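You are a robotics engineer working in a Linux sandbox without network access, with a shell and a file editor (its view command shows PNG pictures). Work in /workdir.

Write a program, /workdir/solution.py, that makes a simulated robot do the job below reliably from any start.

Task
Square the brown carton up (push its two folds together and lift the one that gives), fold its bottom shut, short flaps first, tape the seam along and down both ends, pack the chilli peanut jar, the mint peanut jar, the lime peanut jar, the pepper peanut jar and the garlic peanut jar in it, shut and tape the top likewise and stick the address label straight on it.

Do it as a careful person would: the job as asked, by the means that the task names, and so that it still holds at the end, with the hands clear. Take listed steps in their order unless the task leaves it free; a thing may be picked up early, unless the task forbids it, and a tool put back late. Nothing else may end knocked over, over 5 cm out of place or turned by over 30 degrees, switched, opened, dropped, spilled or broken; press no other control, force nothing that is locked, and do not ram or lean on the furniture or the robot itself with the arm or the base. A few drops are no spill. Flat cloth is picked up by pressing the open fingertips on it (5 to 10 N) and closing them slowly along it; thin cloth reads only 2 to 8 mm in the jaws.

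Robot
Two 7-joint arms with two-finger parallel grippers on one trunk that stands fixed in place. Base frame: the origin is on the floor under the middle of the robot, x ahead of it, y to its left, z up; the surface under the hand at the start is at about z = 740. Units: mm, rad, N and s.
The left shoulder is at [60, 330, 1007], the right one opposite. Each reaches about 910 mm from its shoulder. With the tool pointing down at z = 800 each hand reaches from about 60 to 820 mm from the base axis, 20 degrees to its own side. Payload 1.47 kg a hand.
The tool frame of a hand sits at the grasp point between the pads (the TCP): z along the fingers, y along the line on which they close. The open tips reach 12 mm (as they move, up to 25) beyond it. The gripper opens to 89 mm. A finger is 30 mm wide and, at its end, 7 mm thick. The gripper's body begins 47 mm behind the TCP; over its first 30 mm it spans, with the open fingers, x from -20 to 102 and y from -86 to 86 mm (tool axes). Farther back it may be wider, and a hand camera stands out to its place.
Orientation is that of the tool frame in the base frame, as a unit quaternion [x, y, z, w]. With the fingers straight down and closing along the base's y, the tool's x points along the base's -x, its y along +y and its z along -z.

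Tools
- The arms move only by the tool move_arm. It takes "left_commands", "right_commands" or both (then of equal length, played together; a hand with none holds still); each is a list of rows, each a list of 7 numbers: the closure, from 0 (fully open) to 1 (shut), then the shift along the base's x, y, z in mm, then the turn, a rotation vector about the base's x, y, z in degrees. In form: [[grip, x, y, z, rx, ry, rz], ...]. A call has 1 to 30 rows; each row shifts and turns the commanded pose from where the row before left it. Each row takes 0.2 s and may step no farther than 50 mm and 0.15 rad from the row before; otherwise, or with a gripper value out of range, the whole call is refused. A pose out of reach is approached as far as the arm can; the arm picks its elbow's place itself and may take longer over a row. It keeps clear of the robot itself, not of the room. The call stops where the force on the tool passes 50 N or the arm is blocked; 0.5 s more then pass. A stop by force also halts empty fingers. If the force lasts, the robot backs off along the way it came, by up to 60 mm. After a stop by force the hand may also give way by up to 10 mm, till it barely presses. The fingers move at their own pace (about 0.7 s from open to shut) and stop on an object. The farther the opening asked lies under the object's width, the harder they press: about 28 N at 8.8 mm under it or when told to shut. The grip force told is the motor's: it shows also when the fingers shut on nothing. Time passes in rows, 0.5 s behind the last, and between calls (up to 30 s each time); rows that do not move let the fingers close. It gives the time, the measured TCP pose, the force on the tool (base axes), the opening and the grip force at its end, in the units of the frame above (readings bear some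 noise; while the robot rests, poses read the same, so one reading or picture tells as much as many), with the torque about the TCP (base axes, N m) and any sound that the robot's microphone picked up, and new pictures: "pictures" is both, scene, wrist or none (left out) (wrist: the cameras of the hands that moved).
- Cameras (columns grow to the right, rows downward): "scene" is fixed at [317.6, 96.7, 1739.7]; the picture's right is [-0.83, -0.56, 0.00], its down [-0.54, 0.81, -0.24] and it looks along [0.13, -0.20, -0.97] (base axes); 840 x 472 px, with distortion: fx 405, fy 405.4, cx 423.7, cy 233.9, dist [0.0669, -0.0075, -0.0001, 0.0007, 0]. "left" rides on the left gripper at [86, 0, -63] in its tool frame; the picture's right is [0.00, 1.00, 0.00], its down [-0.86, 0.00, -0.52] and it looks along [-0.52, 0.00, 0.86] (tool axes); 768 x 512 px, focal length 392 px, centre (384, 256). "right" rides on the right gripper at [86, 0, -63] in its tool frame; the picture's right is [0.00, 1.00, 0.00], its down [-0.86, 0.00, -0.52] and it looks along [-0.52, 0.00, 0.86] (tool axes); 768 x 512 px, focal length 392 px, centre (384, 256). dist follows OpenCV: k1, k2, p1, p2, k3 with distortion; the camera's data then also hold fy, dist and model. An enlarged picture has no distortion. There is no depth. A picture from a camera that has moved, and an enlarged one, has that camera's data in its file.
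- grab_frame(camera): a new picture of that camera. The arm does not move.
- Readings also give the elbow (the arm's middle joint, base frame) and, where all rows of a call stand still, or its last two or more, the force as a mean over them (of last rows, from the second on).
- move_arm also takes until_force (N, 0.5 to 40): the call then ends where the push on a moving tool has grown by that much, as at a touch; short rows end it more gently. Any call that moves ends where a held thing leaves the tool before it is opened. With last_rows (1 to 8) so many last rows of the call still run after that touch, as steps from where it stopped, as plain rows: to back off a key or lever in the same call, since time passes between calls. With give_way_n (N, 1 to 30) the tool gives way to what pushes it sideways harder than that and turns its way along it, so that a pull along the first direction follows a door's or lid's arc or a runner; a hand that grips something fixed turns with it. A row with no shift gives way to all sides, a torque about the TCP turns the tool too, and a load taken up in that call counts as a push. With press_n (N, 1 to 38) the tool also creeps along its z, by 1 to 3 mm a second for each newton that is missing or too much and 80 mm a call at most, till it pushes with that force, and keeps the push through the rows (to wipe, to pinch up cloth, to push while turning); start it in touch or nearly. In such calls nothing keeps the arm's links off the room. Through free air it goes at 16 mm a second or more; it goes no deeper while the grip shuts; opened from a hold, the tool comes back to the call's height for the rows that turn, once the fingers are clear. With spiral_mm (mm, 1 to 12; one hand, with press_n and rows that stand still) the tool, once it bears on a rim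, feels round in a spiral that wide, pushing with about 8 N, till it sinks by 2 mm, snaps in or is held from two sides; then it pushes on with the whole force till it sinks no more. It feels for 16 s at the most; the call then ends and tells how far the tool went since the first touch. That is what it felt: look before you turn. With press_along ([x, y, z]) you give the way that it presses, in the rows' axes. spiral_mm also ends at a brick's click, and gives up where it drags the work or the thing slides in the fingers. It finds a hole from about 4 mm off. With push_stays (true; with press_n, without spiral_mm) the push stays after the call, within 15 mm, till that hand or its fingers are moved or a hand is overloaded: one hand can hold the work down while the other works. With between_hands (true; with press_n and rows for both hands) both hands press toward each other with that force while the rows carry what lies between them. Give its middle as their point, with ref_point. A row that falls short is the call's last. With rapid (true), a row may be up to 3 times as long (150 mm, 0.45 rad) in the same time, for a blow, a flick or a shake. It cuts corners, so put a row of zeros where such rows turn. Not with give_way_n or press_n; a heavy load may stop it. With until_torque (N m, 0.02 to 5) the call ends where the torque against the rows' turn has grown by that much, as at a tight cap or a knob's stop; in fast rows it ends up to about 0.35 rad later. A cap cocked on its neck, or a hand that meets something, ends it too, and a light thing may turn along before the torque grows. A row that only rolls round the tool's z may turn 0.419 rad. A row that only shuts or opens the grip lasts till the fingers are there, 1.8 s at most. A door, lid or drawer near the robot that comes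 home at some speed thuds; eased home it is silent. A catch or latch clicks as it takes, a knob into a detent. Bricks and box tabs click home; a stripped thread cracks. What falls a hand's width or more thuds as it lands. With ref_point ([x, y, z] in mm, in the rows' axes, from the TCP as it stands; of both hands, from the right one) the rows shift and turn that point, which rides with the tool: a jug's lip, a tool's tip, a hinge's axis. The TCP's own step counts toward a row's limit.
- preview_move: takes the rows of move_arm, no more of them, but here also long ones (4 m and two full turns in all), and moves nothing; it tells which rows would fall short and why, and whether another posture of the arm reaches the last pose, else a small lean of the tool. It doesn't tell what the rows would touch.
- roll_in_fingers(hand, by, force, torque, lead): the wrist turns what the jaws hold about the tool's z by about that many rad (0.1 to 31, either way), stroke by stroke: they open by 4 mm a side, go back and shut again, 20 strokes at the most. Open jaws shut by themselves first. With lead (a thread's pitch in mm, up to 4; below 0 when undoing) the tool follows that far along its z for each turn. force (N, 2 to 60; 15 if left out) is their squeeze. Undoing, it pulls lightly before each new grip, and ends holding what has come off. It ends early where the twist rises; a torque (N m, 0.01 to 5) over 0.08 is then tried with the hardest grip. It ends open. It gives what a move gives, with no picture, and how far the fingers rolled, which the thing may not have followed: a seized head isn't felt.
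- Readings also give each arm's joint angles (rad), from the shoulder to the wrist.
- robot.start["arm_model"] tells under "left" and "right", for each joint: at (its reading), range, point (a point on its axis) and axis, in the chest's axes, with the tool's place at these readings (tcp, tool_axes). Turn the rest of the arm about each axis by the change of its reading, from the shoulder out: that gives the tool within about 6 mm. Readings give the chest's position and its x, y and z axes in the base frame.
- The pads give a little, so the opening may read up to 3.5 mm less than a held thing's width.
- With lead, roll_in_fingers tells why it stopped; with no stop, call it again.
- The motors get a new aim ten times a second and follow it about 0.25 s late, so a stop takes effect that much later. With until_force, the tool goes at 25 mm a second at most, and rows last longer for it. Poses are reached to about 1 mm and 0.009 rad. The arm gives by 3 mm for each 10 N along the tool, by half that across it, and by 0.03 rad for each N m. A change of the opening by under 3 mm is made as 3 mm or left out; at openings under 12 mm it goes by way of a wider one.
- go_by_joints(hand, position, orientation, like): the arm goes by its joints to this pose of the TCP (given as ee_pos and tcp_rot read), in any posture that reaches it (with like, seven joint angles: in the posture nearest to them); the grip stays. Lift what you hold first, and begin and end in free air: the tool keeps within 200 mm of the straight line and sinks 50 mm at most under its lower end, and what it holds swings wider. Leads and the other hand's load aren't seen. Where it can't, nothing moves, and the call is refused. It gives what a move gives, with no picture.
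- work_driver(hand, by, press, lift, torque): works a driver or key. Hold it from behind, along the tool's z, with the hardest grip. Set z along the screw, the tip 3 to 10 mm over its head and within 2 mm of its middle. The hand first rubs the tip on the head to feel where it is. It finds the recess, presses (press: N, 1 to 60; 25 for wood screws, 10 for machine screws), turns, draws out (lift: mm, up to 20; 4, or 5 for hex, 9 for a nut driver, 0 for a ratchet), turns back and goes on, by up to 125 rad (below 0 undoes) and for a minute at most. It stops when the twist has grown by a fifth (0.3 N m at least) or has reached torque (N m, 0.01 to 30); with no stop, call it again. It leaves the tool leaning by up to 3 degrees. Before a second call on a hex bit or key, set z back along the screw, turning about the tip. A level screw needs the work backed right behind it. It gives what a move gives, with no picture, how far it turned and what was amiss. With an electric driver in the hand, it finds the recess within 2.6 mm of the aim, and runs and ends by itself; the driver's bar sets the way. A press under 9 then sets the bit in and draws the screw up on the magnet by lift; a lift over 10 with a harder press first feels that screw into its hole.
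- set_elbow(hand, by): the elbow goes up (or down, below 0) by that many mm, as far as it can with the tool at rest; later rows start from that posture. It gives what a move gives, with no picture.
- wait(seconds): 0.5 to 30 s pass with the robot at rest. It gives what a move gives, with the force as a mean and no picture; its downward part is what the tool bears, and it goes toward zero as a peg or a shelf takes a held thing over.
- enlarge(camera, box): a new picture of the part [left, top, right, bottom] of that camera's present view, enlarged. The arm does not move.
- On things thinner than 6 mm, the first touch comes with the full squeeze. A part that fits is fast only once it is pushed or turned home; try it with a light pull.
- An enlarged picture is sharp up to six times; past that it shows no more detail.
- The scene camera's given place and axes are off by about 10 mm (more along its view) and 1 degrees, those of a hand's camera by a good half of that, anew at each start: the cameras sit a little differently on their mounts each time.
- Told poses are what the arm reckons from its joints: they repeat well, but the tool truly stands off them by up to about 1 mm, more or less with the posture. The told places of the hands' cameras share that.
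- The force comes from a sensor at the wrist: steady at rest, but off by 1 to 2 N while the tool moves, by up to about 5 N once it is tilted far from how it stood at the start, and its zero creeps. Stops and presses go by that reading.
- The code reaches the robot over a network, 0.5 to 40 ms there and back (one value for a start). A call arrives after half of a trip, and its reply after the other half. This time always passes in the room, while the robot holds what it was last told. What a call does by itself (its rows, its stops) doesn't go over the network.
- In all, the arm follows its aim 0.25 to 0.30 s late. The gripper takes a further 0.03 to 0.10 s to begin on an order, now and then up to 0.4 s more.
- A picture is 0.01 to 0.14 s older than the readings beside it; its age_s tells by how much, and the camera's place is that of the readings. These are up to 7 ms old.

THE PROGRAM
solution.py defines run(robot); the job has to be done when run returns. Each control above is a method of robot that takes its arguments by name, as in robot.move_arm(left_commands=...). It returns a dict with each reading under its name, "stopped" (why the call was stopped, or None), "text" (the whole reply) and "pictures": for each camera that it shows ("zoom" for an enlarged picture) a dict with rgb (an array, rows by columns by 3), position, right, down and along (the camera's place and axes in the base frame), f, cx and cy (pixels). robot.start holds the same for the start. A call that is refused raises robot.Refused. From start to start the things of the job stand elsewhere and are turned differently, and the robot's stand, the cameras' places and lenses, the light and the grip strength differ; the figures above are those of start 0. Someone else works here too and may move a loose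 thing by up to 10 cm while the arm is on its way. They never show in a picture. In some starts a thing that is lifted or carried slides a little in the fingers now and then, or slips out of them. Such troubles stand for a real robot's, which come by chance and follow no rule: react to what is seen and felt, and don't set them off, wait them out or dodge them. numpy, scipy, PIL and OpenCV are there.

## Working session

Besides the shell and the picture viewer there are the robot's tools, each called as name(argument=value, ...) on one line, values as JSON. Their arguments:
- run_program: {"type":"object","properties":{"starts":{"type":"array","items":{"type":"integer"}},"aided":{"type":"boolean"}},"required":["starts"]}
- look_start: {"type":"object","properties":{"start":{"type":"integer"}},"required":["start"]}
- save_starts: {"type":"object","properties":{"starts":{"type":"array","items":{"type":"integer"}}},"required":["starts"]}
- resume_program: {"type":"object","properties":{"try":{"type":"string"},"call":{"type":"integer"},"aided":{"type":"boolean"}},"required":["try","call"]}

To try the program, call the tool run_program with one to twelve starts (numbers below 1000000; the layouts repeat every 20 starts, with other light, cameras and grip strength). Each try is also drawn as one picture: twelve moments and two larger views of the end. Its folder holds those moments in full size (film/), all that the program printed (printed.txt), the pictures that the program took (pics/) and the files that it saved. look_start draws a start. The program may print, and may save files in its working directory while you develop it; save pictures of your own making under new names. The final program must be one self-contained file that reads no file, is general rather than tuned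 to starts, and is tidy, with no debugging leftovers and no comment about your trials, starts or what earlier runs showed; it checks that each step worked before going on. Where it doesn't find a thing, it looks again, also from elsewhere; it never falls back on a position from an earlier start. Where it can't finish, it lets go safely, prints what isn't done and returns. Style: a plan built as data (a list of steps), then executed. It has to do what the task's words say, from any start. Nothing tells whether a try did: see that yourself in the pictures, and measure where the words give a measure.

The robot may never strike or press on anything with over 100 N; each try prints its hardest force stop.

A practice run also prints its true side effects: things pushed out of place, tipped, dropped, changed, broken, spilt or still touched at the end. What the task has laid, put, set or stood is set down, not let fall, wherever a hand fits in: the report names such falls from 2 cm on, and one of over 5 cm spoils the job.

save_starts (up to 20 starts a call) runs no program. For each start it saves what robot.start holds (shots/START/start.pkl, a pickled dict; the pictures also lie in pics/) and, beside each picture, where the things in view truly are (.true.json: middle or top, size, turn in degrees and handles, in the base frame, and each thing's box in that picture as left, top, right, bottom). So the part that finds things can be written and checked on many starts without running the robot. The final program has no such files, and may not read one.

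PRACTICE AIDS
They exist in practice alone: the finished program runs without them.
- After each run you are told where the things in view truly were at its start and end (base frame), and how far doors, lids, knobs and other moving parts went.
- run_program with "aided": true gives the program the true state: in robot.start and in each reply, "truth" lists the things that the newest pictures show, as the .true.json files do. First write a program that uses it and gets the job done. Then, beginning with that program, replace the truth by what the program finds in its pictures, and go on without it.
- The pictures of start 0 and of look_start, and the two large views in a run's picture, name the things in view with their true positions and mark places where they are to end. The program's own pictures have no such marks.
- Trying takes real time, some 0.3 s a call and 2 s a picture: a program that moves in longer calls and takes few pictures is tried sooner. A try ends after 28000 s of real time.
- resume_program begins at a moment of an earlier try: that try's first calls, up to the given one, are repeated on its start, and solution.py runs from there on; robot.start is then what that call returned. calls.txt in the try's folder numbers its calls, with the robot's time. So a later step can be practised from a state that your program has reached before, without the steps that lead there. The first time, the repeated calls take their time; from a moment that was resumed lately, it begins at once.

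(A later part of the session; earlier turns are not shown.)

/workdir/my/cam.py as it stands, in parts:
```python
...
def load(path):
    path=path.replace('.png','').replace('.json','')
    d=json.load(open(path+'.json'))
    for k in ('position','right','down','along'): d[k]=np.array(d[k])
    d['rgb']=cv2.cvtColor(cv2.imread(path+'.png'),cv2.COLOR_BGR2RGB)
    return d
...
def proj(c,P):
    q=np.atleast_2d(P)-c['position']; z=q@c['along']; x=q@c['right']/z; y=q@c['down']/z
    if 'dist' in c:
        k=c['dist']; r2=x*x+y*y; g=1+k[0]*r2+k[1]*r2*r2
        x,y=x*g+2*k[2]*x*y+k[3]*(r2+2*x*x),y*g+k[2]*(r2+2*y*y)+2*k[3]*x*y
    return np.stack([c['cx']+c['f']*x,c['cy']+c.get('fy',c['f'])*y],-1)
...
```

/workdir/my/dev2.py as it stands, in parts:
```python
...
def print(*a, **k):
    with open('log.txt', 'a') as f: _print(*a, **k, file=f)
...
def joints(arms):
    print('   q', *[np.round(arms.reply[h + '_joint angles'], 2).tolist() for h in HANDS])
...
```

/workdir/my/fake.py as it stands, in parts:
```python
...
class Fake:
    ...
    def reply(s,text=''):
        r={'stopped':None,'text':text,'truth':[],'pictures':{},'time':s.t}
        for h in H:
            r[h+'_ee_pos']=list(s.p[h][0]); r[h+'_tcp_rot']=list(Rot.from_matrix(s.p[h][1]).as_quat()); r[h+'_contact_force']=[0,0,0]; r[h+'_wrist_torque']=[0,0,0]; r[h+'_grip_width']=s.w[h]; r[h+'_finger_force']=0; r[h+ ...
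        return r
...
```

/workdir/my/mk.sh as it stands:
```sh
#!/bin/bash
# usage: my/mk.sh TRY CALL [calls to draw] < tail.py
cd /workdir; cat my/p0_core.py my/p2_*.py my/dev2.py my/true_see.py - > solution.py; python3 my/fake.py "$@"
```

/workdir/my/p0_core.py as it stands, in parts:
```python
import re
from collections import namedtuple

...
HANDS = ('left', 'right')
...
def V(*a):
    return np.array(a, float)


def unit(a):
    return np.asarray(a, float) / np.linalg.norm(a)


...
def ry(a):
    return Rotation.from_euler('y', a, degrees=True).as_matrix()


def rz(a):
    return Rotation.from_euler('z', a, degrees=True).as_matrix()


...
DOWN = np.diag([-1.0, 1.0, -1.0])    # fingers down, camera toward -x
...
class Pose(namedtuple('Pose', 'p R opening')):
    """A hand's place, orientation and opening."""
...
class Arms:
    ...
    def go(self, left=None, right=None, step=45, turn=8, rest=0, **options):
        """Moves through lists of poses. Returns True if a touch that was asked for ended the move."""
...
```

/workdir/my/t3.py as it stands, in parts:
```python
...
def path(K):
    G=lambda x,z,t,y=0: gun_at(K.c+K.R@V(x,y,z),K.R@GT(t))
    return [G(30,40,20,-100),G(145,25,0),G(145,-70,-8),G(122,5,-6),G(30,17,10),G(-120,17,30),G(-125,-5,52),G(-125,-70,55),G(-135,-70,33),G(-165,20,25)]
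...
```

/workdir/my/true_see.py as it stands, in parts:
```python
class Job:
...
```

View /workdir/my/a.png

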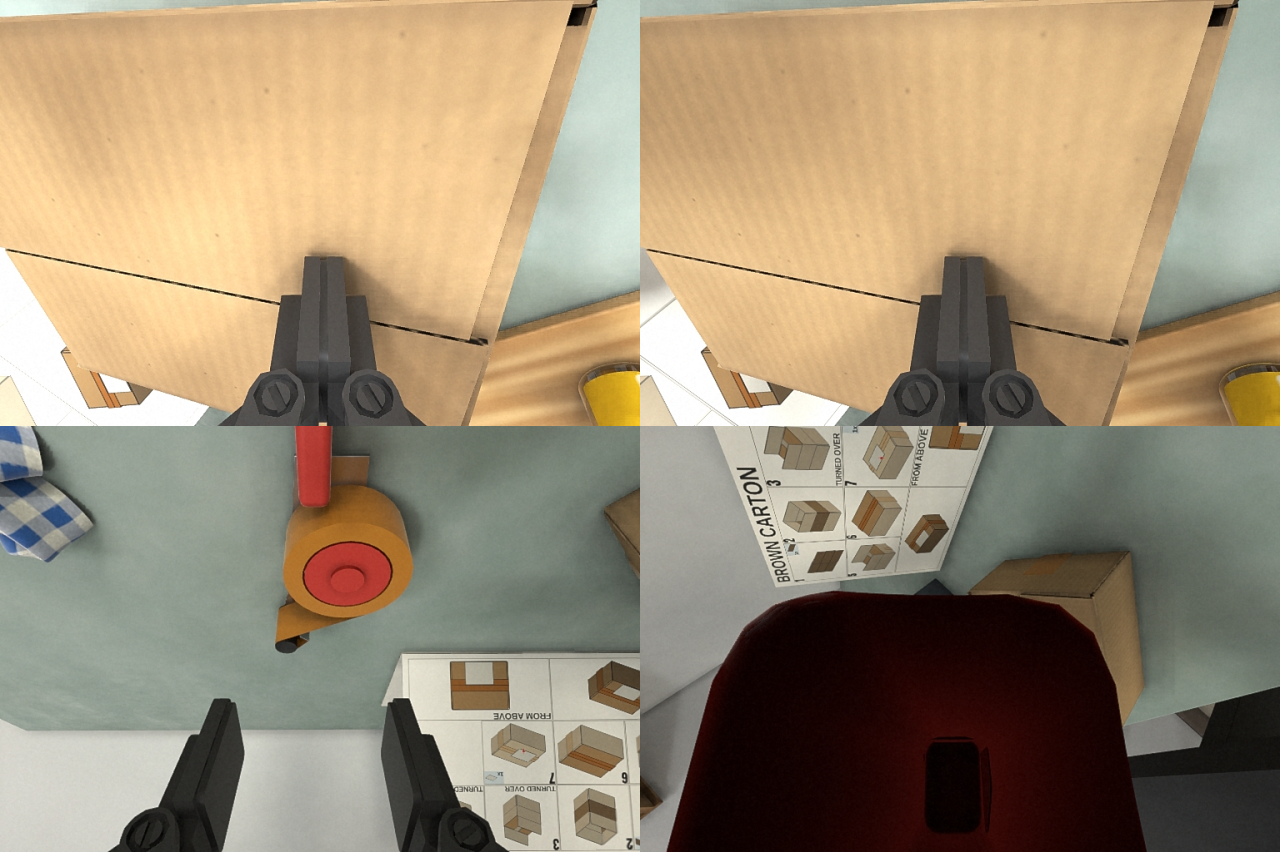

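```bash
cd /workdir; python3 - <<'EOF'
import pickle,cv2,numpy as np
print(cv2.__version__)
ims=[]
for s in range(20):
    st=pickle.load(open(f'shots/{s}/start.pkl','rb'))
    P=st['pictures']
    if s<3 or s==15: print(s,{k:(P[k]['rgb'].shape,round(P[k]['f'],1),P[k]['cx'],P[k]['cy'],P[k].get('dist')) for k in P})
    if s in (0,1,2,3,4,5,6,7): ims+= [cv2.resize(P[h]['rgb'][:,:,::-1],(480,320),interpolation=cv2.INTER_AREA) for h in ('left','right')]
from scipy.spatial.transform import Rotation as Rot
for s in range(20):
    st=pickle.load(open(f'shots/{s}/start.pkl','rb')); P=st['pictures']; o=[]
    for h in ('left','right'):
        R=Rot.from_quat(st[h+'_tcp_rot']).as_matrix(); o+=[round(P[h]['f'],1),np.round(R.T@(np.array(P[h]['position'])-st[h+'_ee_pos']),1), np.round(st[h+'_ee_pos'])]
    print(s,*o,np.round(P['scene']['position']),round(P['scene']['f']))
cv2.imwrite('my/a.png',np.vstack([np.hstack(ims[i:i+4]) for i in range(0,16,4)]))
EOF
```

```text
4.12.0
0 {'scene': ((472, 840, 3), 405.0, 423.7, 233.9, array([ 0.0669, -0.0075, -0.0001,  0.0007,  0.    ])), 'right': ((512, 768, 3), 391.6, 384.0, 256.0, None), 'left': ((512, 768, 3), 391.6, 384.0, 256.0, None)}
1 {'scene': ((472, 840, 3), 518.8, 423.7, 233.9, array([ 0.0669, -0.0075, -0.0001,  0.0007,  0.    ])), 'right': ((512, 768, 3), 391.6, 384.0, 256.0, None), 'left': ((512, 768, 3), 391.6, 384.0, 256.0, None)}
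2 {'scene': ((472, 840, 3), 536.5, 423.7, 233.9, array([ 0.0669, -0.0075, -0.0001,  0.0007,  0.    ])), 'right': ((512, 768, 3), 391.6, 384.0, 256.0, None), 'left': ((512, 768, 3), 391.6, 384.0, 256.0, None)}
15 {'scene': ((472, 840, 3), 416.8, 423.7, 233.9, array([ 0.0669, -0.0075, -0.0001,  0.0007,  0.    ])), 'right': ((512, 768, 3), 391.6, 384.0, 256.0, None), 'left': ((512, 768, 3), 391.6, 384.0, 256.0, None)}
0 391.6 [ 86.    0.7 -63.7] [ 417.  200. 1072.] 391.6 [ 84.6  -0.2 -64. ] [ 424. -185. 1038.] [ 318.   97. 1740.] 405
1 391.6 [ 86.1   1.  -63.7] [ 357.  161. 1097.] 391.6 [ 84.7  -0.5 -63.8] [ 442. -138. 1030.] [ 342.  -96. 1773.] 519
2 391.6 [ 85.8   0.4 -63.7] [ 348.  179. 1117.] 391.6 [ 84.5  -0.4 -63.6] [ 434. -161. 1057.] [ 335. -145. 1768.] 536
3 391.6 [ 85.9   0.7 -63.9] [ 342.  191. 1124.] 391.6 [ 84.7  -0.5 -63.8] [ 380.  -93. 1067.] [ 167.  -77. 2100.] 628
4 391.6 [ 86.    0.7 -63.7] [ 405.  224. 1073.] 391.6 [ 84.7   0.  -63.5] [ 380.  -95. 1098.] [  27.  -17. 2052.] 628
5 391.6 [ 86.    0.7 -64. ] [ 413.  209. 1026.] 391.6 [ 84.5  -0.3 -63.9] [ 420. -193. 1020.] [ 336.  107. 1773.] 403
6 391.6 [ 85.9   0.5 -63.8] [ 404.  226. 1034.] 391.6 [ 84.7  -0.2 -63.6] [ 370. -126. 1096.] [ 330.   26. 1760.] 408
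7 391.6 [ 85.9   0.5 -64.1] [ 454.  281. 1029.] 391.6 [ 84.7  -0.2 -63.6] [ 433. -162. 1028.] [ 304. -108. 1801.] 562
8 391.6 [ 86.    0.3 -63.7] [ 397.  238. 1093.] 391.6 [ 84.6  -0.4 -63.8] [ 440. -146. 1054.] [ 332.   17. 1809.] 397
9 391.6 [ 86.    0.4 -63.8] [ 391.  247. 1087.] 391.6 [ 84.6   0.2 -63.7] [ 373. -117. 1098.] [  58.   16. 2085.] 628
10 391.6 [ 86.1   0.4 -64. ] [ 334.  205. 1131.] 391.6 [ 84.5  -0.3 -64.1] [ 442. -138. 1058.] [ 211.  -74. 1749.] 534
11 391.6 [ 85.7   0.4 -63.6] [ 396.  240. 1044.] 391.6 [ 85.3  -0.3 -63.1] [ 373. -118. 1078.] [ 360. -138. 1794.] 524
12 391.6 [ 85.8   0.8 -63.5] [ 388.  252. 1103.] 391.6 [ 84.7  -0.1 -63.7] [ 428. -177. 1052.] [ 293.   88. 1759.] 404
13 391.6 [ 85.9   0.3 -63.9] [ 409.  218. 1036.] 391.6 [ 84.7  -0.3 -63.7] [ 439. -145. 1029.] [ 173.   44. 1718.] 482
14 391.6 [ 85.7   0.6 -63.9] [ 419.  197. 1082.] 391.6 [ 84.7  -0.4 -63.9] [ 427. -180. 1074.] [ 223.   64. 1731.] 409
15 391.6 [ 86.2   0.4 -63.8] [ 352.  173. 1129.] 391.6 [ 84.7   0.1 -63.9] [ 361. -151. 1129.] [ 287.  100. 1738.] 417
16 391.6 [ 86.1   0.7 -63.6] [ 353.  168. 1110.] 391.6 [ 84.8  -0.6 -63.4] [ 382.  -87. 1092.] [-2.000e+00 -3.700e+01  2.039e+03] 628
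17 391.6 [ 86.    0.7 -63.9] [ 406.  222. 1111.] 391.6 [ 84.6  -0.  -63.6] [ 443. -134. 1042.] [ 280.   21. 1765.] 467
18 391.6 [ 86.    0.5 -63.8] [ 390.  251. 1064.] 391.6 [ 84.5  -0.2 -63.8] [ 369. -131. 1088.] [ 157.   40. 2107.] 628
19 391.6 [ 85.7   0.7 -63.9] [ 387.  254. 1064.] 391.6 [ 84.7  -0.2 -63.5] [ 372. -122. 1089.] [ 327.  -38. 1792.] 504
```

View /workdir/my/a.png

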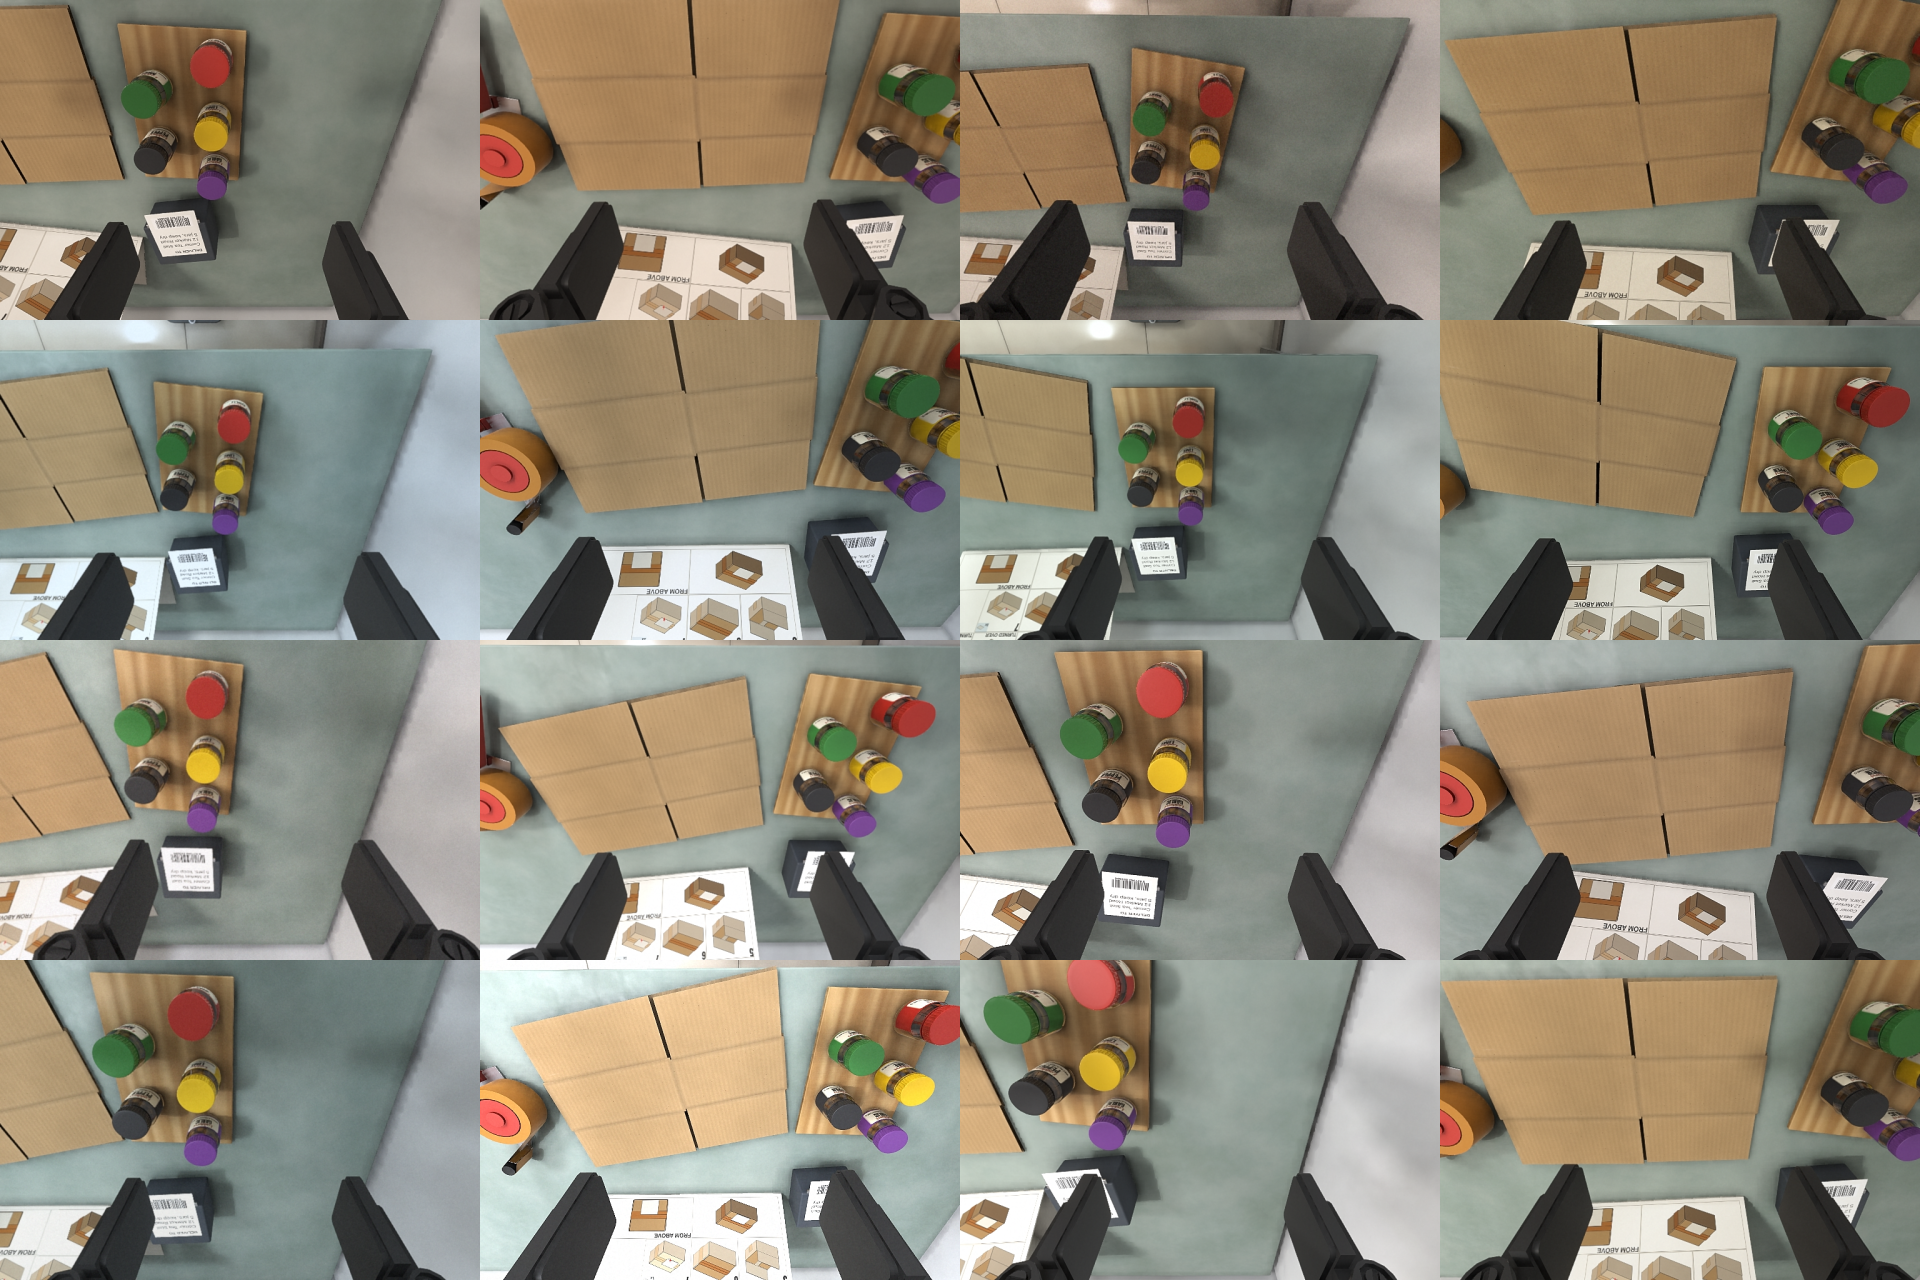

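```bash
cd /workdir; python3 - <<'EOF'
import json,glob,numpy as np
np.set_printoptions(precision=0,suppress=True)
for f in ['runs/048_start15','runs/049_start15']:
    last=None; prev=[]
    for l in open(f+'/states.jsonl'):
        d=json.loads(l)
        if 'left_ee_pos' in d: prev.append((d['n'],d['time'],np.array(d['left_ee_pos']),d['left_grip_width']))
        for t in d.get('truth') or []:
            if t['name']=='lime peanut jar':
                if last is not None and np.abs(np.array(t['centre'])-last).max()>3:
                    print(f,d['n'],t['centre'],last,'last seen',ls)
                    for p in prev[-5:]: print('   ',p)
                last=np.array(t['centre']); ls=d['n']
EOF
grep -n "lime" runs/049_start15/log.txt | head; tail -12 runs/049_start15/printed.txt
```

```text
runs/049_start15 42 [428.0, 127.0, 788.0] [465. 166. 788.] last seen 41
    (38, 381.0, array([ 435., -124.,  811.]), 51.3)
    (39, 382.0, array([ 435., -124.,  811.]), 60.3)
    (40, 383.5, array([ 435., -123.,  857.]), 60.3)
    (41, 385.7, array([ 435., -123., 1019.]), 60.9)
    (42, 388.8, array([464., 167., 873.]), 74.1)
runs/049_start15 43 [398.0, 96.0, 788.0] [428. 127. 788.] last seen 42
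    (39, 382.0, array([ 435., -124.,  811.]), 60.3)
    (40, 383.5, array([ 435., -123.,  857.]), 60.3)
    (41, 385.7, array([ 435., -123., 1019.]), 60.9)
    (42, 388.8, array([464., 167., 873.]), 74.1)
    (43, 389.8, array([464., 167., 874.]), 74.1)
34:jar lime [465. 166. 750.] -45 -72.0
```

```bash
cd /workdir; cat > my/col.py <<'EOF'
import pickle,cv2,numpy as np,json,sys
sys.path.insert(0,'my'); from cam import proj
np.set_printoptions(precision=2,suppress=True,linewidth=200)
from collections import defaultdict
D=defaultdict(list)
for s in range(20):
    st=pickle.load(open(f'shots/{s}/start.pkl','rb'))
    T={}
    for c in ('scene','left','right'): T.update({t['name']:t for t in json.load(open(f'shots/{s}/pics/000_{c}.true.json'))['things']})
    for h in ('left','right'):
        c={k:(np.array(v) if k in('position','right','down','along') else v) for k,v in st['pictures'][h].items() if k!='dist'}
        P={n.split()[0]:np.r_[T[n]['centre'][:2],826] for n in T if 'peanut' in n}
        P['carton']=np.array(T['brown carton']['centre'])+(0,40,0)
        b=np.array(T['jar board']['centre']); P['board']=np.r_[b[0]-100,b[1]-55,750]
        P['table']=np.array([560,290,740.]) if h=='left' else np.array([690,-150,740.])
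        for n,p in P.items():
            u,v=proj(c,p)[0].astype(int)
            if 6<u<760 and 6<v<330:
                D[n].append(np.median(c['rgb'][v-4:v+5,u-4:u+5].reshape(-1,3),0))
for n,a in D.items():
    a=np.array(a); L=np.log(a+4); f=np.stack([L[:,0]-L[:,1],L[:,2]-L[:,1],a.mean(1)],1)
    print(n,len(a),'min',f.min(0),'p10',np.percentile(f,10,0),'med',np.median(f,0),'p90',np.percentile(f,90,0),'max',f.max(0))
EOF
python3 my/col.py
```

```text
Traceback (most recent call last):
  File "/workdir/my/col.py", line 14, in <module>
    b=np.array(T['jar board']['centre']); P['board']=np.r_[b[0]-100,b[1]-55,750]
               ~^^^^^^^^^^^^^
KeyError: 'jar board'
```

```bash
cd /workdir; sed -i "s/b=np.array(T\['jar board'\]\['centre'\]); P\['board'\]=np.r_\[b\[0\]-100,b\[1\]-55,750\]/P['board']=np.r_[np.array(T['mint peanut jar']['centre'][:2])-(50,15),750]/" my/col.py; python3 my/col.py; python3 - <<'EOF'
import json,numpy as np
for s in range(20):
    T={}
    for c in ('scene','left','right'): T.update({t['name']:t for t in json.load(open(f'/workdir/shots/{s}/pics/000_{c}.true.json'))['things']})
    print(s,*[(n.split()[-1],[int(x) for x in T[n]['centre'][:2]],int(T[n]['yaw'])) for n in ('brown carton','leaflet','label feeder','address label','jar board','red tape gun') if n in T])
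EOF
```

```text
chilli 28 min [ 0.7  -0.21 68.  ] p10 [ 0.96 -0.17 70.27] med [ 1.05 -0.11 84.67] p90 [  1.14  -0.08 107.47] max [  1.22   0.02 143.  ]
mint 39 min [-0.71 -0.69 59.33] p10 [-0.65 -0.66 62.6 ] med [-0.56 -0.59 70.33] p90 [ -0.5   -0.53 101.4 ] max [ -0.48  -0.47 117.33]
lime 29 min [  0.06  -1.66 106.67] p10 [  0.12  -1.5  115.67] med [  0.19  -1.39 132.33] p90 [  0.24  -1.29 173.87] max [  0.28  -1.23 182.67]
pepper 40 min [-0.08 -0.06 39.67] p10 [-0.06 -0.04 43.57] med [ 0.02  0.   50.83] p90 [ 0.07  0.06 70.1 ] max [ 0.12  0.1  79.  ]
garlic 37 min [ 0.37  0.54 76.67] p10 [ 0.41  0.61 83.2 ] med [ 0.48  0.66 98.33] p90 [  0.53   0.69 123.13] max [  0.58   0.74 141.67]
carton 39 min [  0.1   -0.41 113.33] p10 [  0.13  -0.37 121.6 ] med [  0.2   -0.33 133.33] p90 [  0.25  -0.28 161.8 ] max [  0.27  -0.24 193.33]
board 38 min [ 0.13 -0.48 86.33] p10 [ 0.17 -0.43 91.67] med [  0.23  -0.37 113.5 ] p90 [  0.3   -0.34 150.13] max [  0.33  -0.25 170.33]
table 24 min [ -0.16  -0.13 108.  ] p10 [ -0.16  -0.09 112.07] med [ -0.06  -0.05 142.33] p90 [ -0.03  -0.01 167.37] max [  0.     0.02 177.67]
0 ('carton', [465, -140], -89) ('label', [688, 84], -83) ('board', [474, 117], -93)
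1 ('carton', [506, -117], -86) ('label', [690, 71], -91)
2 ('carton', [467, -127], -84) ('label', [697, 82], -84)
3 ('carton', [448, -147], -100) ('label', [683, 87], -87) ('board', [465, 120], -90)
4 ('carton', [490, -135], -79) ('feeder', [707, 123], -91) ('label', [681, 124], -91) ('board', [459, 122], -96)
5 ('carton', [506, -149], -85) ('label', [696, 90], -98) ('board', [456, 125], -89)
6 ('carton', [448, -125], -79) ('label', [691, 98], -87) ('board', [443, 122], -92)
7 ('carton', [500, -157], -89) ('label', [683, 86], -84) ('board', [455, 120], -97)
8 ('carton', [444, -131], -84) ('label', [673, 81], -96)
9 ('carton', [469, -143], -87) ('label', [682, 132], -108) ('board', [467, 118], -88)
10 ('carton', [477, -149], -65) ('label', [694, 107], -114)
11 ('carton', [483, -135], -77) ('label', [702, 68], -88) ('board', [450, 126], -97)
12 ('carton', [493, -118], -90) ('label', [699, 108], -58)
13 ('carton', [463, -138], -101) ('label', [669, 78], -81) ('board', [471, 118], -87)
14 ('carton', [452, -151], -76) ('label', [695, 72], -90) ('board', [435, 120], -90)
15 ('carton', [475, -125], -90) ('label', [669, 85], -90) ('board', [465, 120], -90)
16 ('carton', [475, -125], -90) ('label', [669, 85], -90) ('board', [465, 120], -90)
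17 ('carton', [475, -125], -90) ('label', [669, 85], -90)
18 ('carton', [475, -125], -90) ('label', [669, 85], -90) ('board', [465, 120], -90)
19 ('carton', [475, -125], -90) ('label', [669, 85], -90) ('board', [465, 120], -90)
```

```bash
cd /workdir; cat > my/p1_eyes.py <<'EOF'
# ---------------------------------------------------------------- seeing


class View:
    """A picture of a hand's camera, with the camera's place corrected by its offset on the mount."""

    def __init__(self, picture, mount):
        axes = np.stack([picture[k] for k in ('right', 'down', 'along')], 1)
        self.rgb, self.f, self.middle = picture['rgb'], picture['f'], V(picture['cx'], picture['cy']) - 0.5
        self.place = picture['position'] + axes @ mount[:3]
        self.axes = axes @ Rotation.from_rotvec(mount[3:], degrees=True).as_matrix()
        self.maps = {}

    def rays(self, pixels):
        rays = np.c_[(pixels - self.middle) / self.f, np.ones(len(pixels))] @ self.axes.T
        return rays / np.linalg.norm(rays, axis=1, keepdims=True)

    def pixels(self, points):
        """Where the points appear that lie ahead of the camera."""
        seen = (points - self.place) @ self.axes
        seen = seen[seen[:, 2] > 20]
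        return self.middle + self.f * seen[:, :2] / seen[:, 2:]


def calibrate(pictures):
    """A camera's offset on its mount (mm, degrees): the one with which the rays to matched features meet best."""
    sift = cv2.SIFT_create(1500, contrastThreshold=0.02)
    features = [sift.detectAndCompute(cv2.cvtColor(p['rgb'], cv2.COLOR_RGB2GRAY), None) for p in pictures]
    pairs = []
    for i, j in combinations(range(len(pictures)), 2):
        (spots, marks), (other_spots, other_marks) = features[i], features[j]
        matches = np.array([(spots[a.queryIdx].pt, other_spots[a.trainIdx].pt)
                            for a, b in cv2.BFMatcher().knnMatch(marks, other_marks, k=2)
                            if a.distance < 0.7 * b.distance]).reshape(-1, 2, 2) - 0.25
        pairs.append((i, j, matches[np.linalg.norm(matches[:, 0] - matches[:, 1], axis=1) > 8]))

    def misses(mount):
        views, found = [View(p, mount) for p in pictures], [mount / (6, 6, 6, 0.6, 0.6, 0.6) * 0.3]
        for i, j, matches in pairs:
            base = unit(views[j].place - views[i].place)
            a, b = views[i].rays(matches[:, 0]), views[j].rays(matches[:, 1])
            spread = np.hypot(np.linalg.norm(np.cross(base, a), axis=1), np.linalg.norm(np.cross(base, b), axis=1))
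            found.append(views[i].f * np.cross(a, b) @ base / spread)
        return np.concatenate(found)

    mount = np.zeros(6)
    for scale in (8, 2, 0.7):
        mount = least_squares(misses, mount, loss='cauchy', f_scale=scale, x_scale=(6, 6, 6, 0.6, 0.6, 0.6)).x
    return mount, int((np.abs(misses(mount)) < 1).sum())
EOF
sed -i 's/^from collections import namedtuple/from collections import namedtuple\nfrom itertools import combinations/' my/p0_core.py
sed -i 's#cat my/p0_core.py my/p2_#cat my/p0_core.py my/p1_*.py my/p2_#' my/mk.sh
cat > /tmp/tail.py <<'EOF'
import pickle
SURVEY = {
 'left': [((400, 170, 1080), 0, 0), ((470, 200, 1060), -15, 25), ((560, 110, 1060), 45, 12), ((620, 130, 1040), 95, 28), ((650, 60, 1080), 140, 5)],
 'right': [((400, -150, 1080), 0, 5), ((520, -260, 1040), -15, 0), ((600, -330, 1060), 30, 28), ((560, -480, 1050), 55, 0), ((640, -400, 1060), 90, 22)],
}
def run(robot):
    job = Job(robot); arms = job.arms; out = []
    for k in range(5):
        arms.go(**{h: [Pose(V(*SURVEY[h][k][0]), rz(SURVEY[h][k][1]) @ ry(SURVEY[h][k][2]) @ DOWN, 89)] for h in HANDS}, rest=1, pictures='wrist')
        out.append(arms.reply['pictures']); joints(arms)
    pickle.dump((out, job.robot.truth), open('survey.pkl', 'wb'))
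EOF
for s in 15 0 3 7; do my/mk.sh $s 0 < /tmp/tail.py; done
```

```text
call 2: left limit 0.03 j7 row 2; left jump -1.12 row 3
call 3: right jump -1.52 row 1; right limit 0.01 j7 row 5; right UNREACHABLE -50.16 row 7 [ 600. -330. 1060.] q[-0.4  1.2  1.9  0.9 -1.5  2.5 -3. ]; right stretched 0.74 row 6 [ 590. -321. 1058.]
call 4: right UNREACHABLE -308.68 row 7 [ 560. -480. 1050.] q[-0.7  1.2  1.9  1.2 -1.5  2.5 -3. ]; right limit 0.01 j7 row 0
call 5: right UNREACHABLE -398.18 row 7 [ 640. -400. 1060.] q[-0.6  1.2  1.9  1.6 -1.5  2.5 -3. ]; right limit 0.01 j7 row 0
dry ok 5 calls 9 s {'left': array([ 0.2,  0.7,  0.5,  0.8, -0.3,  1.6, -0.2]), 'right': array([-0.6,  1.2,  1.9,  1.6, -1.5,  2.5, -3. ])}
call 2: left limit 0.03 j7 row 2; left jump -1.14 row 3
call 3: right jump -2.57 row 1; right limit 0.05 j7 row 5; right UNREACHABLE -87.5 row 6 [ 590. -321. 1058.] q[-0.3  1.4  2.4  0.7 -2.   2.8 -3. ]; right stretched 0.74 row 6 [ 590. -321. 1058.]; right self -14.7 row 6
call 4: right UNREACHABLE -225.81 row 7 [ 560. -480. 1050.] q[-0.8  1.4  2.4  1.5 -1.6  2.6 -3. ]; right limit 0.06 j7 row 0; right self 8.45 row 0
call 5: right UNREACHABLE -398.49 row 6 [ 640. -400. 1060.] q[-0.8  1.4  2.4  1.9 -1.6  2.6 -3. ]; right limit 0.06 j7 row 0; right self 8.45 row 0
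dry ok 5 calls 9 s {'left': array([ 0.2,  0.7,  0.5,  0.8, -0.3,  1.6, -0.2]), 'right': array([-0.8,  1.4,  2.4,  1.9, -1.6,  2.6, -3. ])}
call 2: left limit 0.03 j7 row 2; left jump -1.12 row 3
call 3: right limit 0.04 j7 row 8; right jump -1.26 row 2; right UNREACHABLE -57.08 row 7 [ 600. -330. 1060.] q[-0.5  1.1  1.7  0.9 -1.2  2.4 -3. ]
call 4: right UNREACHABLE -236.68 row 6 [ 560. -480. 1050.] q[-0.9  1.6  2.2  1.7 -1.4  2.6 -3. ]; right limit 0.04 j7 row 7; right self 1.25 row 0; left wall 11.0 link 3 row 6
call 5: right UNREACHABLE -362.83 row 6 [ 640. -400. 1060.] q[-0.7  1.6  2.2  1.8 -1.4  2.6 -3. ]; right limit 0.04 j7 row 7; right self 12.63 row 0
dry ok 5 calls 9 s {'left': array([ 0.2,  0.7,  0.5,  0.8, -0.3,  1.6, -0.1]), 'right': array([-0.7,  1.6,  2.2,  1.8, -1.4,  2.6, -3. ])}
call 1: left wall 1.0 link 3 row 0
call 2: left limit 0.02 j7 row 2; left jump -1.21 row 3
call 3: right limit 0.0 j7 row 1; right jump -4.34 row 7; right UNREACHABLE -804.49 row 7 [ 600. -330. 1060.] q[-2.2 -1.5  1.1  1.6  2.7 -1.5 -2.6]; right self 9.68 row 6
call 4: right UNREACHABLE -809.09 row 0 [ 594. -351. 1059.] q[-2.3 -1.5  1.2  1.6  2.7 -1.5 -2.6]; right jump -1.98 row 1; right limit 0.0 j1 row 1
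call 5: right UNREACHABLE -161.95 row 0 [ 571. -469. 1051.] q[-3.  -0.6  3.   1.1  2.9 -1.4 -1. ]; right limit 0.0 j1 row 0
dry ok 5 calls 9 s {'left': array([ 0.2,  0.7,  0.4,  0.8, -0.3,  1.6, -0.2]), 'right': array([-3. , -0.7,  3. ,  0.8,  2.8, -1.5, -1.6])}
```

```bash
cd /workdir; python3 - <<'EOF'
s=open('/tmp/tail.py').read()
a=s.index('SURVEY = {'); b=s.index('def run')
s=s[:a]+'''SURVEY = {
 'left': [((390, 160, 1080), 5, 0), ((480, 180, 1060), 15, 25), ((560, 60, 1060), 50, 5), ((620, 130, 1040), 95, 28), ((620, 110, 1060), 140, 5)],
 'right': [((400, -150, 1080), 0, 8), ((520, -260, 1040), 0, -5), ((600, -380, 1060), -35, 25), ((620, -330, 1050), -70, 0), ((640, -400, 1060), -120, 22)],
}
'''+s[b:]
open('/tmp/tail.py','w').write(s)
EOF
for s in 15 0 3 7; do my/mk.sh $s 0 < /tmp/tail.py; done
```

```text
call 3: right limit 0.04 j7 row 1; right stretched 0.66 row 6 [ 600. -380. 1060.]
dry ok 5 calls 9 s {'left': array([ 0.6,  0.4, -0.3,  1.3,  0.2,  1.4, -0.4]), 'right': array([ 0.5,  0.4, -1. ,  1.5,  0.8,  1.4, -1.6])}
call 3: right stretched 0.68 row 5 [ 600. -380. 1060.]
dry ok 5 calls 9 s {'left': array([ 0.7,  0.4, -0.4,  1.3,  0.2,  1.4, -0.4]), 'right': array([ 2.2, -0.4, -2.3,  1.5,  0.1,  1.2, -1.2])}
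call 3: right limit 0.1 j7 row 2; right stretched 0.66 row 5 [ 600. -380. 1060.]
dry ok 5 calls 9 s {'left': array([ 0.6,  0.4, -0.3,  1.3,  0.1,  1.4, -0.4]), 'right': array([ 0.5,  0.4, -0.9,  1.5,  0.7,  1.4, -1.6])}
call 1: left wall 1.0 link 3 row 0
call 3: right stretched 0.68 row 5 [ 600. -380. 1060.]
dry ok 5 calls 9 s {'left': array([ 0.8,  0.4, -0.5,  1.3,  0.2,  1.4, -0.5]), 'right': array([ 2.2, -0.4, -2.3,  1.5,  0.1,  1.2, -1.2])}
```

run_program(starts=[15,0,7,10], aided=true)

```text
start 15: the program ran to its end; ended at 10 s after 5 calls; force stops 0; side effects: none; picture: runs/057_start15/film.png
truly, at the start (base frame, mm): brown carton middle [475.0, -125.0, 742.0], turned -90.0 degrees; chilli peanut jar middle [373.0, 166.0, 788.0], turned -99.0 degrees; brown carton inside top [430.0, -125.0, 838.0], turned -90.0 degrees; mint peanut jar middle [419.0, 74.0, 788.0], turned -90.0 degrees; lime peanut jar middle [465.0, 166.0, 788.0], turned -81.0 degrees; pepper peanut jar middle [511.0, 74.0, 788.0], turned -99.0 degrees; garlic peanut jar middle [557.0, 166.0, 788.0], turned -90.0 degrees; address label middle [669.0, 85.0, 815.0], turned -90.0 degrees; brown carton left bottom flap middle [380.0, -105.0, 749.0], turned to 0.0 degrees (shut 90.0, open 0.0); brown carton front bottom flap middle [376.0, -125.0, 742.0], turned to 0.0 degrees (shut 90.0, open 0.0); brown carton left wall middle [475.0, -105.0, 749.0], turned to 2.0 degrees (shut 90.0, open 0.0); jar board middle [465.0, 120.0, 745.0], turned -90.0 degrees; brown carton back bottom flap middle [376.0, -315.0, 752.0], turned to 0.0 degrees (shut 90.0, open 0.0); brown carton back wall middle [475.0, -315.0, 752.0], turned to 178.0 degrees (shut 90.0, open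 0.0); brown carton left top flap middle [570.0, -105.0, 749.0], turned to 0.0 degrees (shut 90.0, open 0.0); brown carton front top flap middle [574.0, -125.0, 742.0], turned to 0.0 degrees (shut 90.0, open 0.0)
truly, at the end (base frame, mm): brown carton middle [475.0, -125.0, 742.0], turned -90.0 degrees; chilli peanut jar middle [373.0, 166.0, 788.0], turned -99.0 degrees; brown carton inside top [430.0, -125.0, 838.0], turned -90.0 degrees; mint peanut jar middle [419.0, 74.0, 788.0], turned -90.0 degrees; lime peanut jar middle [465.0, 166.0, 788.0], turned -81.0 degrees; pepper peanut jar middle [511.0, 74.0, 788.0], turned -99.0 degrees; garlic peanut jar middle [557.0, 166.0, 788.0], turned -90.0 degrees; address label middle [669.0, 85.0, 815.0], turned -90.0 degrees; label feeder middle [695.0, 85.0, 777.0], turned -90.0 degrees; brown carton back top flap middle [574.0, -315.0, 752.0], turned to 0.0 degrees (shut 90.0, open 0.0); red tape gun middle [505.0, -535.0, 769.0], turned 0.0 degrees; jar board middle [465.0, 120.0, 745.0], turned -90.0 degrees; leaflet middle [845.0, -220.0, 873.0], turned -90.0 degrees; brown carton back wall middle [475.0, -315.0, 752.0], turned to 178.0 degrees (shut 90.0, open 0.0); brown carton left top flap middle [570.0, -105.0, 749.0], turned to 0.0 degrees (shut 90.0, open 0.0); brown carton front top flap middle [574.0, -125.0, 742.0], turned to 0.0 degrees (shut 90.0, open 0.0)
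truly, parts that move: brown carton left bottom flap turns from 90 (shut) to 0 (open) degrees: 0 at the start, 0 to 0 on the way, 0 at the end; brown carton front bottom flap turns from 90 (shut) to 0 (open) degrees: 0 at the start, 0 to 0 on the way, 0 at the end; brown carton left wall turns from 90 (shut) to 0 (open) degrees: 2 at the start, 2 to 2 on the way, 2 at the end; brown carton back bottom flap turns from 90 (shut) to 0 (open) degrees: 0 at the start, 0 to 0 on the way, 0 at the end; brown carton back wall turns from 90 (shut) to 0 (open) degrees: 178 at the start, 178 to 178 on the way, 178 at the end; brown carton left top flap turns from 90 (shut) to 0 (open) degrees: 0 at the start, 0 to 0 on the way, 0 at the end; brown carton front top flap turns from 90 (shut) to 0 (open) degrees: 0 at the start, 0 to 0 on the way, 0 at the end; brown carton back top flap turns from 90 (shut) to 0 (open) degrees: 0 at the start, 0 to 0 on the way, 0 at the end

start 0: the program ran to its end; ended at 9 s after 5 calls; force stops 0; side effects: none; picture: runs/057_start0/film.png
truly, at the start (base frame, mm): brown carton middle [465.0, -140.0, 742.0], turned -89.0 degrees; chilli peanut jar middle [385.0, 168.0, 788.0], turned -102.0 degrees; brown carton inside top [421.0, -140.0, 838.0], turned -89.0 degrees; mint peanut jar middle [426.0, 73.0, 788.0], turned -93.0 degrees; lime peanut jar middle [477.0, 163.0, 788.0], turned -84.0 degrees; pepper peanut jar middle [518.0, 69.0, 788.0], turned -102.0 degrees; garlic peanut jar middle [568.0, 158.0, 788.0], turned -93.0 degrees; address label middle [688.0, 84.0, 815.0], turned -83.0 degrees; brown carton left wall middle [465.0, -120.0, 749.0], turned to 2.0 degrees (shut 90.0, open 0.0); brown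 carton left bottom flap middle [370.0, -121.0, 749.0], turned to 0.0 degrees (shut 90.0, open 0.0); brown carton front bottom flap middle [366.0, -141.0, 742.0], turned to 0.0 degrees (shut 90.0, open 0.0); brown carton back wall middle [468.0, -330.0, 752.0], turned to 178.0 degrees (shut 90.0, open 0.0); brown carton back bottom flap middle [369.0, -331.0, 752.0], turned to 0.0 degrees (shut 90.0, open 0.0); brown carton left top flap middle [560.0, -118.0, 749.0], turned to 0.0 degrees (shut 90.0, open 0.0); brown carton front top flap middle [564.0, -139.0, 742.0], turned to 0.0 degrees (shut 90.0, open 0.0); jar board middle [474.0, 117.0, 745.0], turned -93.0 degrees
truly, at the end (base frame, mm): brown carton middle [465.0, -140.0, 742.0], turned -89.0 degrees; chilli peanut jar middle [385.0, 168.0, 788.0], turned -102.0 degrees; brown carton inside top [421.0, -140.0, 838.0], turned -89.0 degrees; mint peanut jar middle [426.0, 73.0, 788.0], turned -93.0 degrees; lime peanut jar middle [477.0, 163.0, 788.0], turned -84.0 degrees; pepper peanut jar middle [518.0, 69.0, 788.0], turned -102.0 degrees; garlic peanut jar middle [568.0, 158.0, 788.0], turned -93.0 degrees; address label middle [688.0, 84.0, 815.0], turned -83.0 degrees; label feeder middle [714.0, 87.0, 777.0], turned -83.0 degrees; brown carton back top flap middle [566.0, -328.0, 752.0], turned to 0.0 degrees (shut 90.0, open 0.0); leaflet middle [836.0, -247.0, 873.0], turned -99.0 degrees; red tape gun middle [483.0, -515.0, 769.0], turned -11.0 degrees; jar board middle [474.0, 117.0, 745.0], turned -93.0 degrees; brown carton back wall middle [468.0, -330.0, 752.0], turned to 178.0 degrees (shut 90.0, open 0.0); brown carton left top flap middle [560.0, -118.0, 749.0], turned to 0.0 degrees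 (shut 90.0, open 0.0); brown carton front top flap middle [564.0, -139.0, 742.0], turned to 0.0 degrees (shut 90.0, open 0.0)
truly, parts that move: brown carton left wall turns from 90 (shut) to 0 (open) degrees: 2 at the start, 2 to 2 on the way, 2 at the end; brown carton left bottom flap turns from 90 (shut) to 0 (open) degrees: 0 at the start, 0 to 0 on the way, 0 at the end; brown carton front bottom flap turns from 90 (shut) to 0 (open) degrees: 0 at the start, 0 to 0 on the way, 0 at the end; brown carton back wall turns from 90 (shut) to 0 (open) degrees: 178 at the start, 178 to 178 on the way, 178 at the end; brown carton back bottom flap turns from 90 (shut) to 0 (open) degrees: 0 at the start, 0 to 0 on the way, 0 at the end; brown carton left top flap turns from 90 (shut) to 0 (open) degrees: 0 at the start, 0 to 0 on the way, 0 at the end; brown carton front top flap turns from 90 (shut) to 0 (open) degrees: 0 at the start, 0 to 0 on the way, 0 at the end; brown carton back top flap turns from 90 (shut) to 0 (open) degrees: 0 at the start, 0 to 0 on the way, 0 at the end

start 7: the program ran to its end; ended at 10 s after 5 calls; force stops 0; side effects: none; picture: runs/057_start7/film.png
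truly, at the start (base frame, mm): brown carton middle [500.0, -157.0, 742.0], turned -89.0 degrees; chilli peanut jar middle [369.0, 176.0, 788.0], turned -106.0 degrees; brown carton inside top [455.0, -158.0, 838.0], turned -89.0 degrees; mint peanut jar middle [404.0, 79.0, 788.0], turned -97.0 degrees; lime peanut jar middle [461.0, 165.0, 788.0], turned -88.0 degrees; pepper peanut jar middle [495.0, 69.0, 788.0], turned -106.0 degrees; garlic peanut jar middle [552.0, 154.0, 788.0], turned -97.0 degrees; address label middle [683.0, 86.0, 815.0], turned -84.0 degrees; brown carton left bottom flap middle [404.0, -139.0, 749.0], turned to 0.0 degrees (shut 90.0, open 0.0); brown carton left wall middle [499.0, -137.0, 749.0], turned to 2.0 degrees (shut 90.0, open 0.0); brown carton front bottom flap middle [401.0, -159.0, 742.0], turned to 0.0 degrees (shut 90.0, open 0.0); brown carton left top flap middle [594.0, -135.0, 749.0], turned to 0.0 degrees (shut 90.0, open 0.0); jar board middle [455.0, 120.0, 745.0], turned -97.0 degrees; brown carton front top flap middle [599.0, -155.0, 742.0], turned to 0.0 degrees (shut 90.0, open 0.0); brown carton back bottom flap middle [404.0, -349.0, 752.0], turned to 0.0 degrees (shut 90.0, open 0.0); brown carton back wall middle [503.0, -347.0, 752.0], turned to 178.0 degrees (shut 90.0, open 0.0)
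truly, at the end (base frame, mm): brown carton middle [500.0, -157.0, 742.0], turned -89.0 degrees; chilli peanut jar middle [369.0, 176.0, 788.0], turned -106.0 degrees; brown carton inside top [455.0, -158.0, 838.0], turned -89.0 degrees; mint peanut jar middle [404.0, 79.0, 788.0], turned -97.0 degrees; lime peanut jar middle [461.0, 165.0, 788.0], turned -88.0 degrees; pepper peanut jar middle [495.0, 69.0, 788.0], turned -106.0 degrees; garlic peanut jar middle [552.0, 154.0, 788.0], turned -97.0 degrees; address label middle [683.0, 86.0, 815.0], turned -84.0 degrees; label feeder middle [709.0, 88.0, 777.0], turned -84.0 degrees; brown carton back top flap middle [602.0, -345.0, 752.0], turned to 0.0 degrees (shut 90.0, open 0.0); red tape gun middle [507.0, -530.0, 769.0], turned -14.0 degrees; brown carton back wall middle [503.0, -347.0, 752.0], turned to 178.0 degrees (shut 90.0, open 0.0); leaflet middle [854.0, -238.0, 873.0], turned -85.0 degrees; jar board middle [455.0, 120.0, 745.0], turned -97.0 degrees; brown carton back bottom flap middle [404.0, -349.0, 752.0], turned to 0.0 degrees (shut 90.0, open 0.0); brown carton left top flap middle [594.0, -135.0, 749.0], turned to 0.0 degrees (shut 90.0, open 0.0)
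truly, parts that move: brown carton left bottom flap turns from 90 (shut) to 0 (open) degrees: 0 at the start, 0 to 0 on the way, 0 at the end; brown carton left wall turns from 90 (shut) to 0 (open) degrees: 2 at the start, 2 to 2 on the way, 2 at the end; brown carton front bottom flap turns from 90 (shut) to 0 (open) degrees: 0 at the start, 0 to 0 on the way, 0 at the end; brown carton left top flap turns from 90 (shut) to 0 (open) degrees: 0 at the start, 0 to 0 on the way, 0 at the end; brown carton front top flap turns from 90 (shut) to 0 (open) degrees: 0 at the start, 0 to 0 on the way, 0 at the end; brown carton back bottom flap turns from 90 (shut) to 0 (open) degrees: 0 at the start, 0 to 0 on the way, 0 at the end; brown carton back wall turns from 90 (shut) to 0 (open) degrees: 178 at the start, 178 to 178 on the way, 178 at the end; brown carton back top flap turns from 90 (shut) to 0 (open) degrees: 0 at the start, 0 to 0 on the way, 0 at the end

start 10: the program ran to its end; ended at 10 s after 5 calls; force stops 0; side effects: none; picture: runs/057_start10/film.png
truly, at the start (base frame, mm): brown carton middle [477.0, -149.0, 742.0], turned -65.0 degrees; chilli peanut jar middle [372.0, 175.0, 788.0], turned -103.0 degrees; brown carton inside top [436.0, -168.0, 838.0], turned -65.0 degrees; mint peanut jar middle [411.0, 80.0, 788.0], turned -94.0 degrees; lime peanut jar middle [464.0, 168.0, 788.0], turned -85.0 degrees; pepper peanut jar middle [503.0, 73.0, 788.0], turned -103.0 degrees; garlic peanut jar middle [556.0, 161.0, 788.0], turned -94.0 degrees; address label middle [694.0, 107.0, 815.0], turned -114.0 degrees; brown carton left wall middle [468.0, -131.0, 749.0], turned to 2.0 degrees (shut 90.0, open 0.0);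 brown carton left bottom flap middle [382.0, -170.0, 749.0], turned to 0.0 degrees (shut 90.0, open 0.0); brown carton front bottom flap middle [387.0, -190.0, 742.0], turned to 0.0 degrees (shut 90.0, open 0.0); brown carton left top flap middle [555.0, -91.0, 749.0], turned to 0.0 degrees (shut 90.0, open 0.0); brown carton front top flap middle [567.0, -108.0, 742.0], turned to 0.0 degrees (shut 90.0, open 0.0); brown carton back wall middle [556.0, -322.0, 752.0], turned to 178.0 degrees (shut 90.0, open 0.0); brown carton back bottom flap middle [467.0, -363.0, 752.0], turned to 0.0 degrees (shut 90.0, open 0.0); brown carton back top flap middle [646.0, -280.0, 752.0], turned to 0.0 degrees (shut 90.0, open 0.0)
truly, at the end (base frame, mm): brown carton middle [477.0, -149.0, 742.0], turned -65.0 degrees; chilli peanut jar middle [372.0, 175.0, 788.0], turned -103.0 degrees; brown carton inside top [436.0, -168.0, 838.0], turned -65.0 degrees; mint peanut jar middle [411.0, 80.0, 788.0], turned -94.0 degrees; lime peanut jar middle [464.0, 168.0, 788.0], turned -85.0 degrees; pepper peanut jar middle [503.0, 73.0, 788.0], turned -103.0 degrees; garlic peanut jar middle [556.0, 161.0, 788.0], turned -94.0 degrees; address label middle [694.0, 107.0, 815.0], turned -114.0 degrees; label feeder middle [718.0, 97.0, 777.0], turned -114.0 degrees; brown carton back wall middle [556.0, -322.0, 752.0], turned to 178.0 degrees (shut 90.0, open 0.0); brown carton back top flap middle [646.0, -280.0, 752.0], turned to 0.0 degrees (shut 90.0, open 0.0); leaflet middle [831.0, -231.0, 873.0], turned -85.0 degrees; red tape gun middle [494.0, -546.0, 769.0], turned -7.0 degrees; jar board middle [460.0, 122.0, 745.0], turned -94.0 degrees; brown carton back bottom flap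 middle [467.0, -363.0, 752.0], turned to 0.0 degrees (shut 90.0, open 0.0); brown carton left top flap middle [555.0, -91.0, 749.0], turned to 0.0 degrees (shut 90.0, open 0.0)
truly, parts that move: brown carton left wall turns from 90 (shut) to 0 (open) degrees: 2 at the start, 2 to 2 on the way, 2 at the end; brown carton left bottom flap turns from 90 (shut) to 0 (open) degrees: 0 at the start, 0 to 0 on the way, 0 at the end; brown carton front bottom flap turns from 90 (shut) to 0 (open) degrees: 0 at the start, 0 to 0 on the way, 0 at the end; brown carton left top flap turns from 90 (shut) to 0 (open) degrees: 0 at the start, 0 to 0 on the way, 0 at the end; brown carton front top flap turns from 90 (shut) to 0 (open) degrees: 0 at the start, 0 to 0 on the way, 0 at the end; brown carton back wall turns from 90 (shut) to 0 (open) degrees: 178 at the start, 178 to 178 on the way, 178 at the end; brown carton back bottom flap turns from 90 (shut) to 0 (open) degrees: 0 at the start, 0 to 0 on the way, 0 at the end; brown carton back top flap turns from 90 (shut) to 0 (open) degrees: 0 at the start, 0 to 0 on the way, 0 at the end
```

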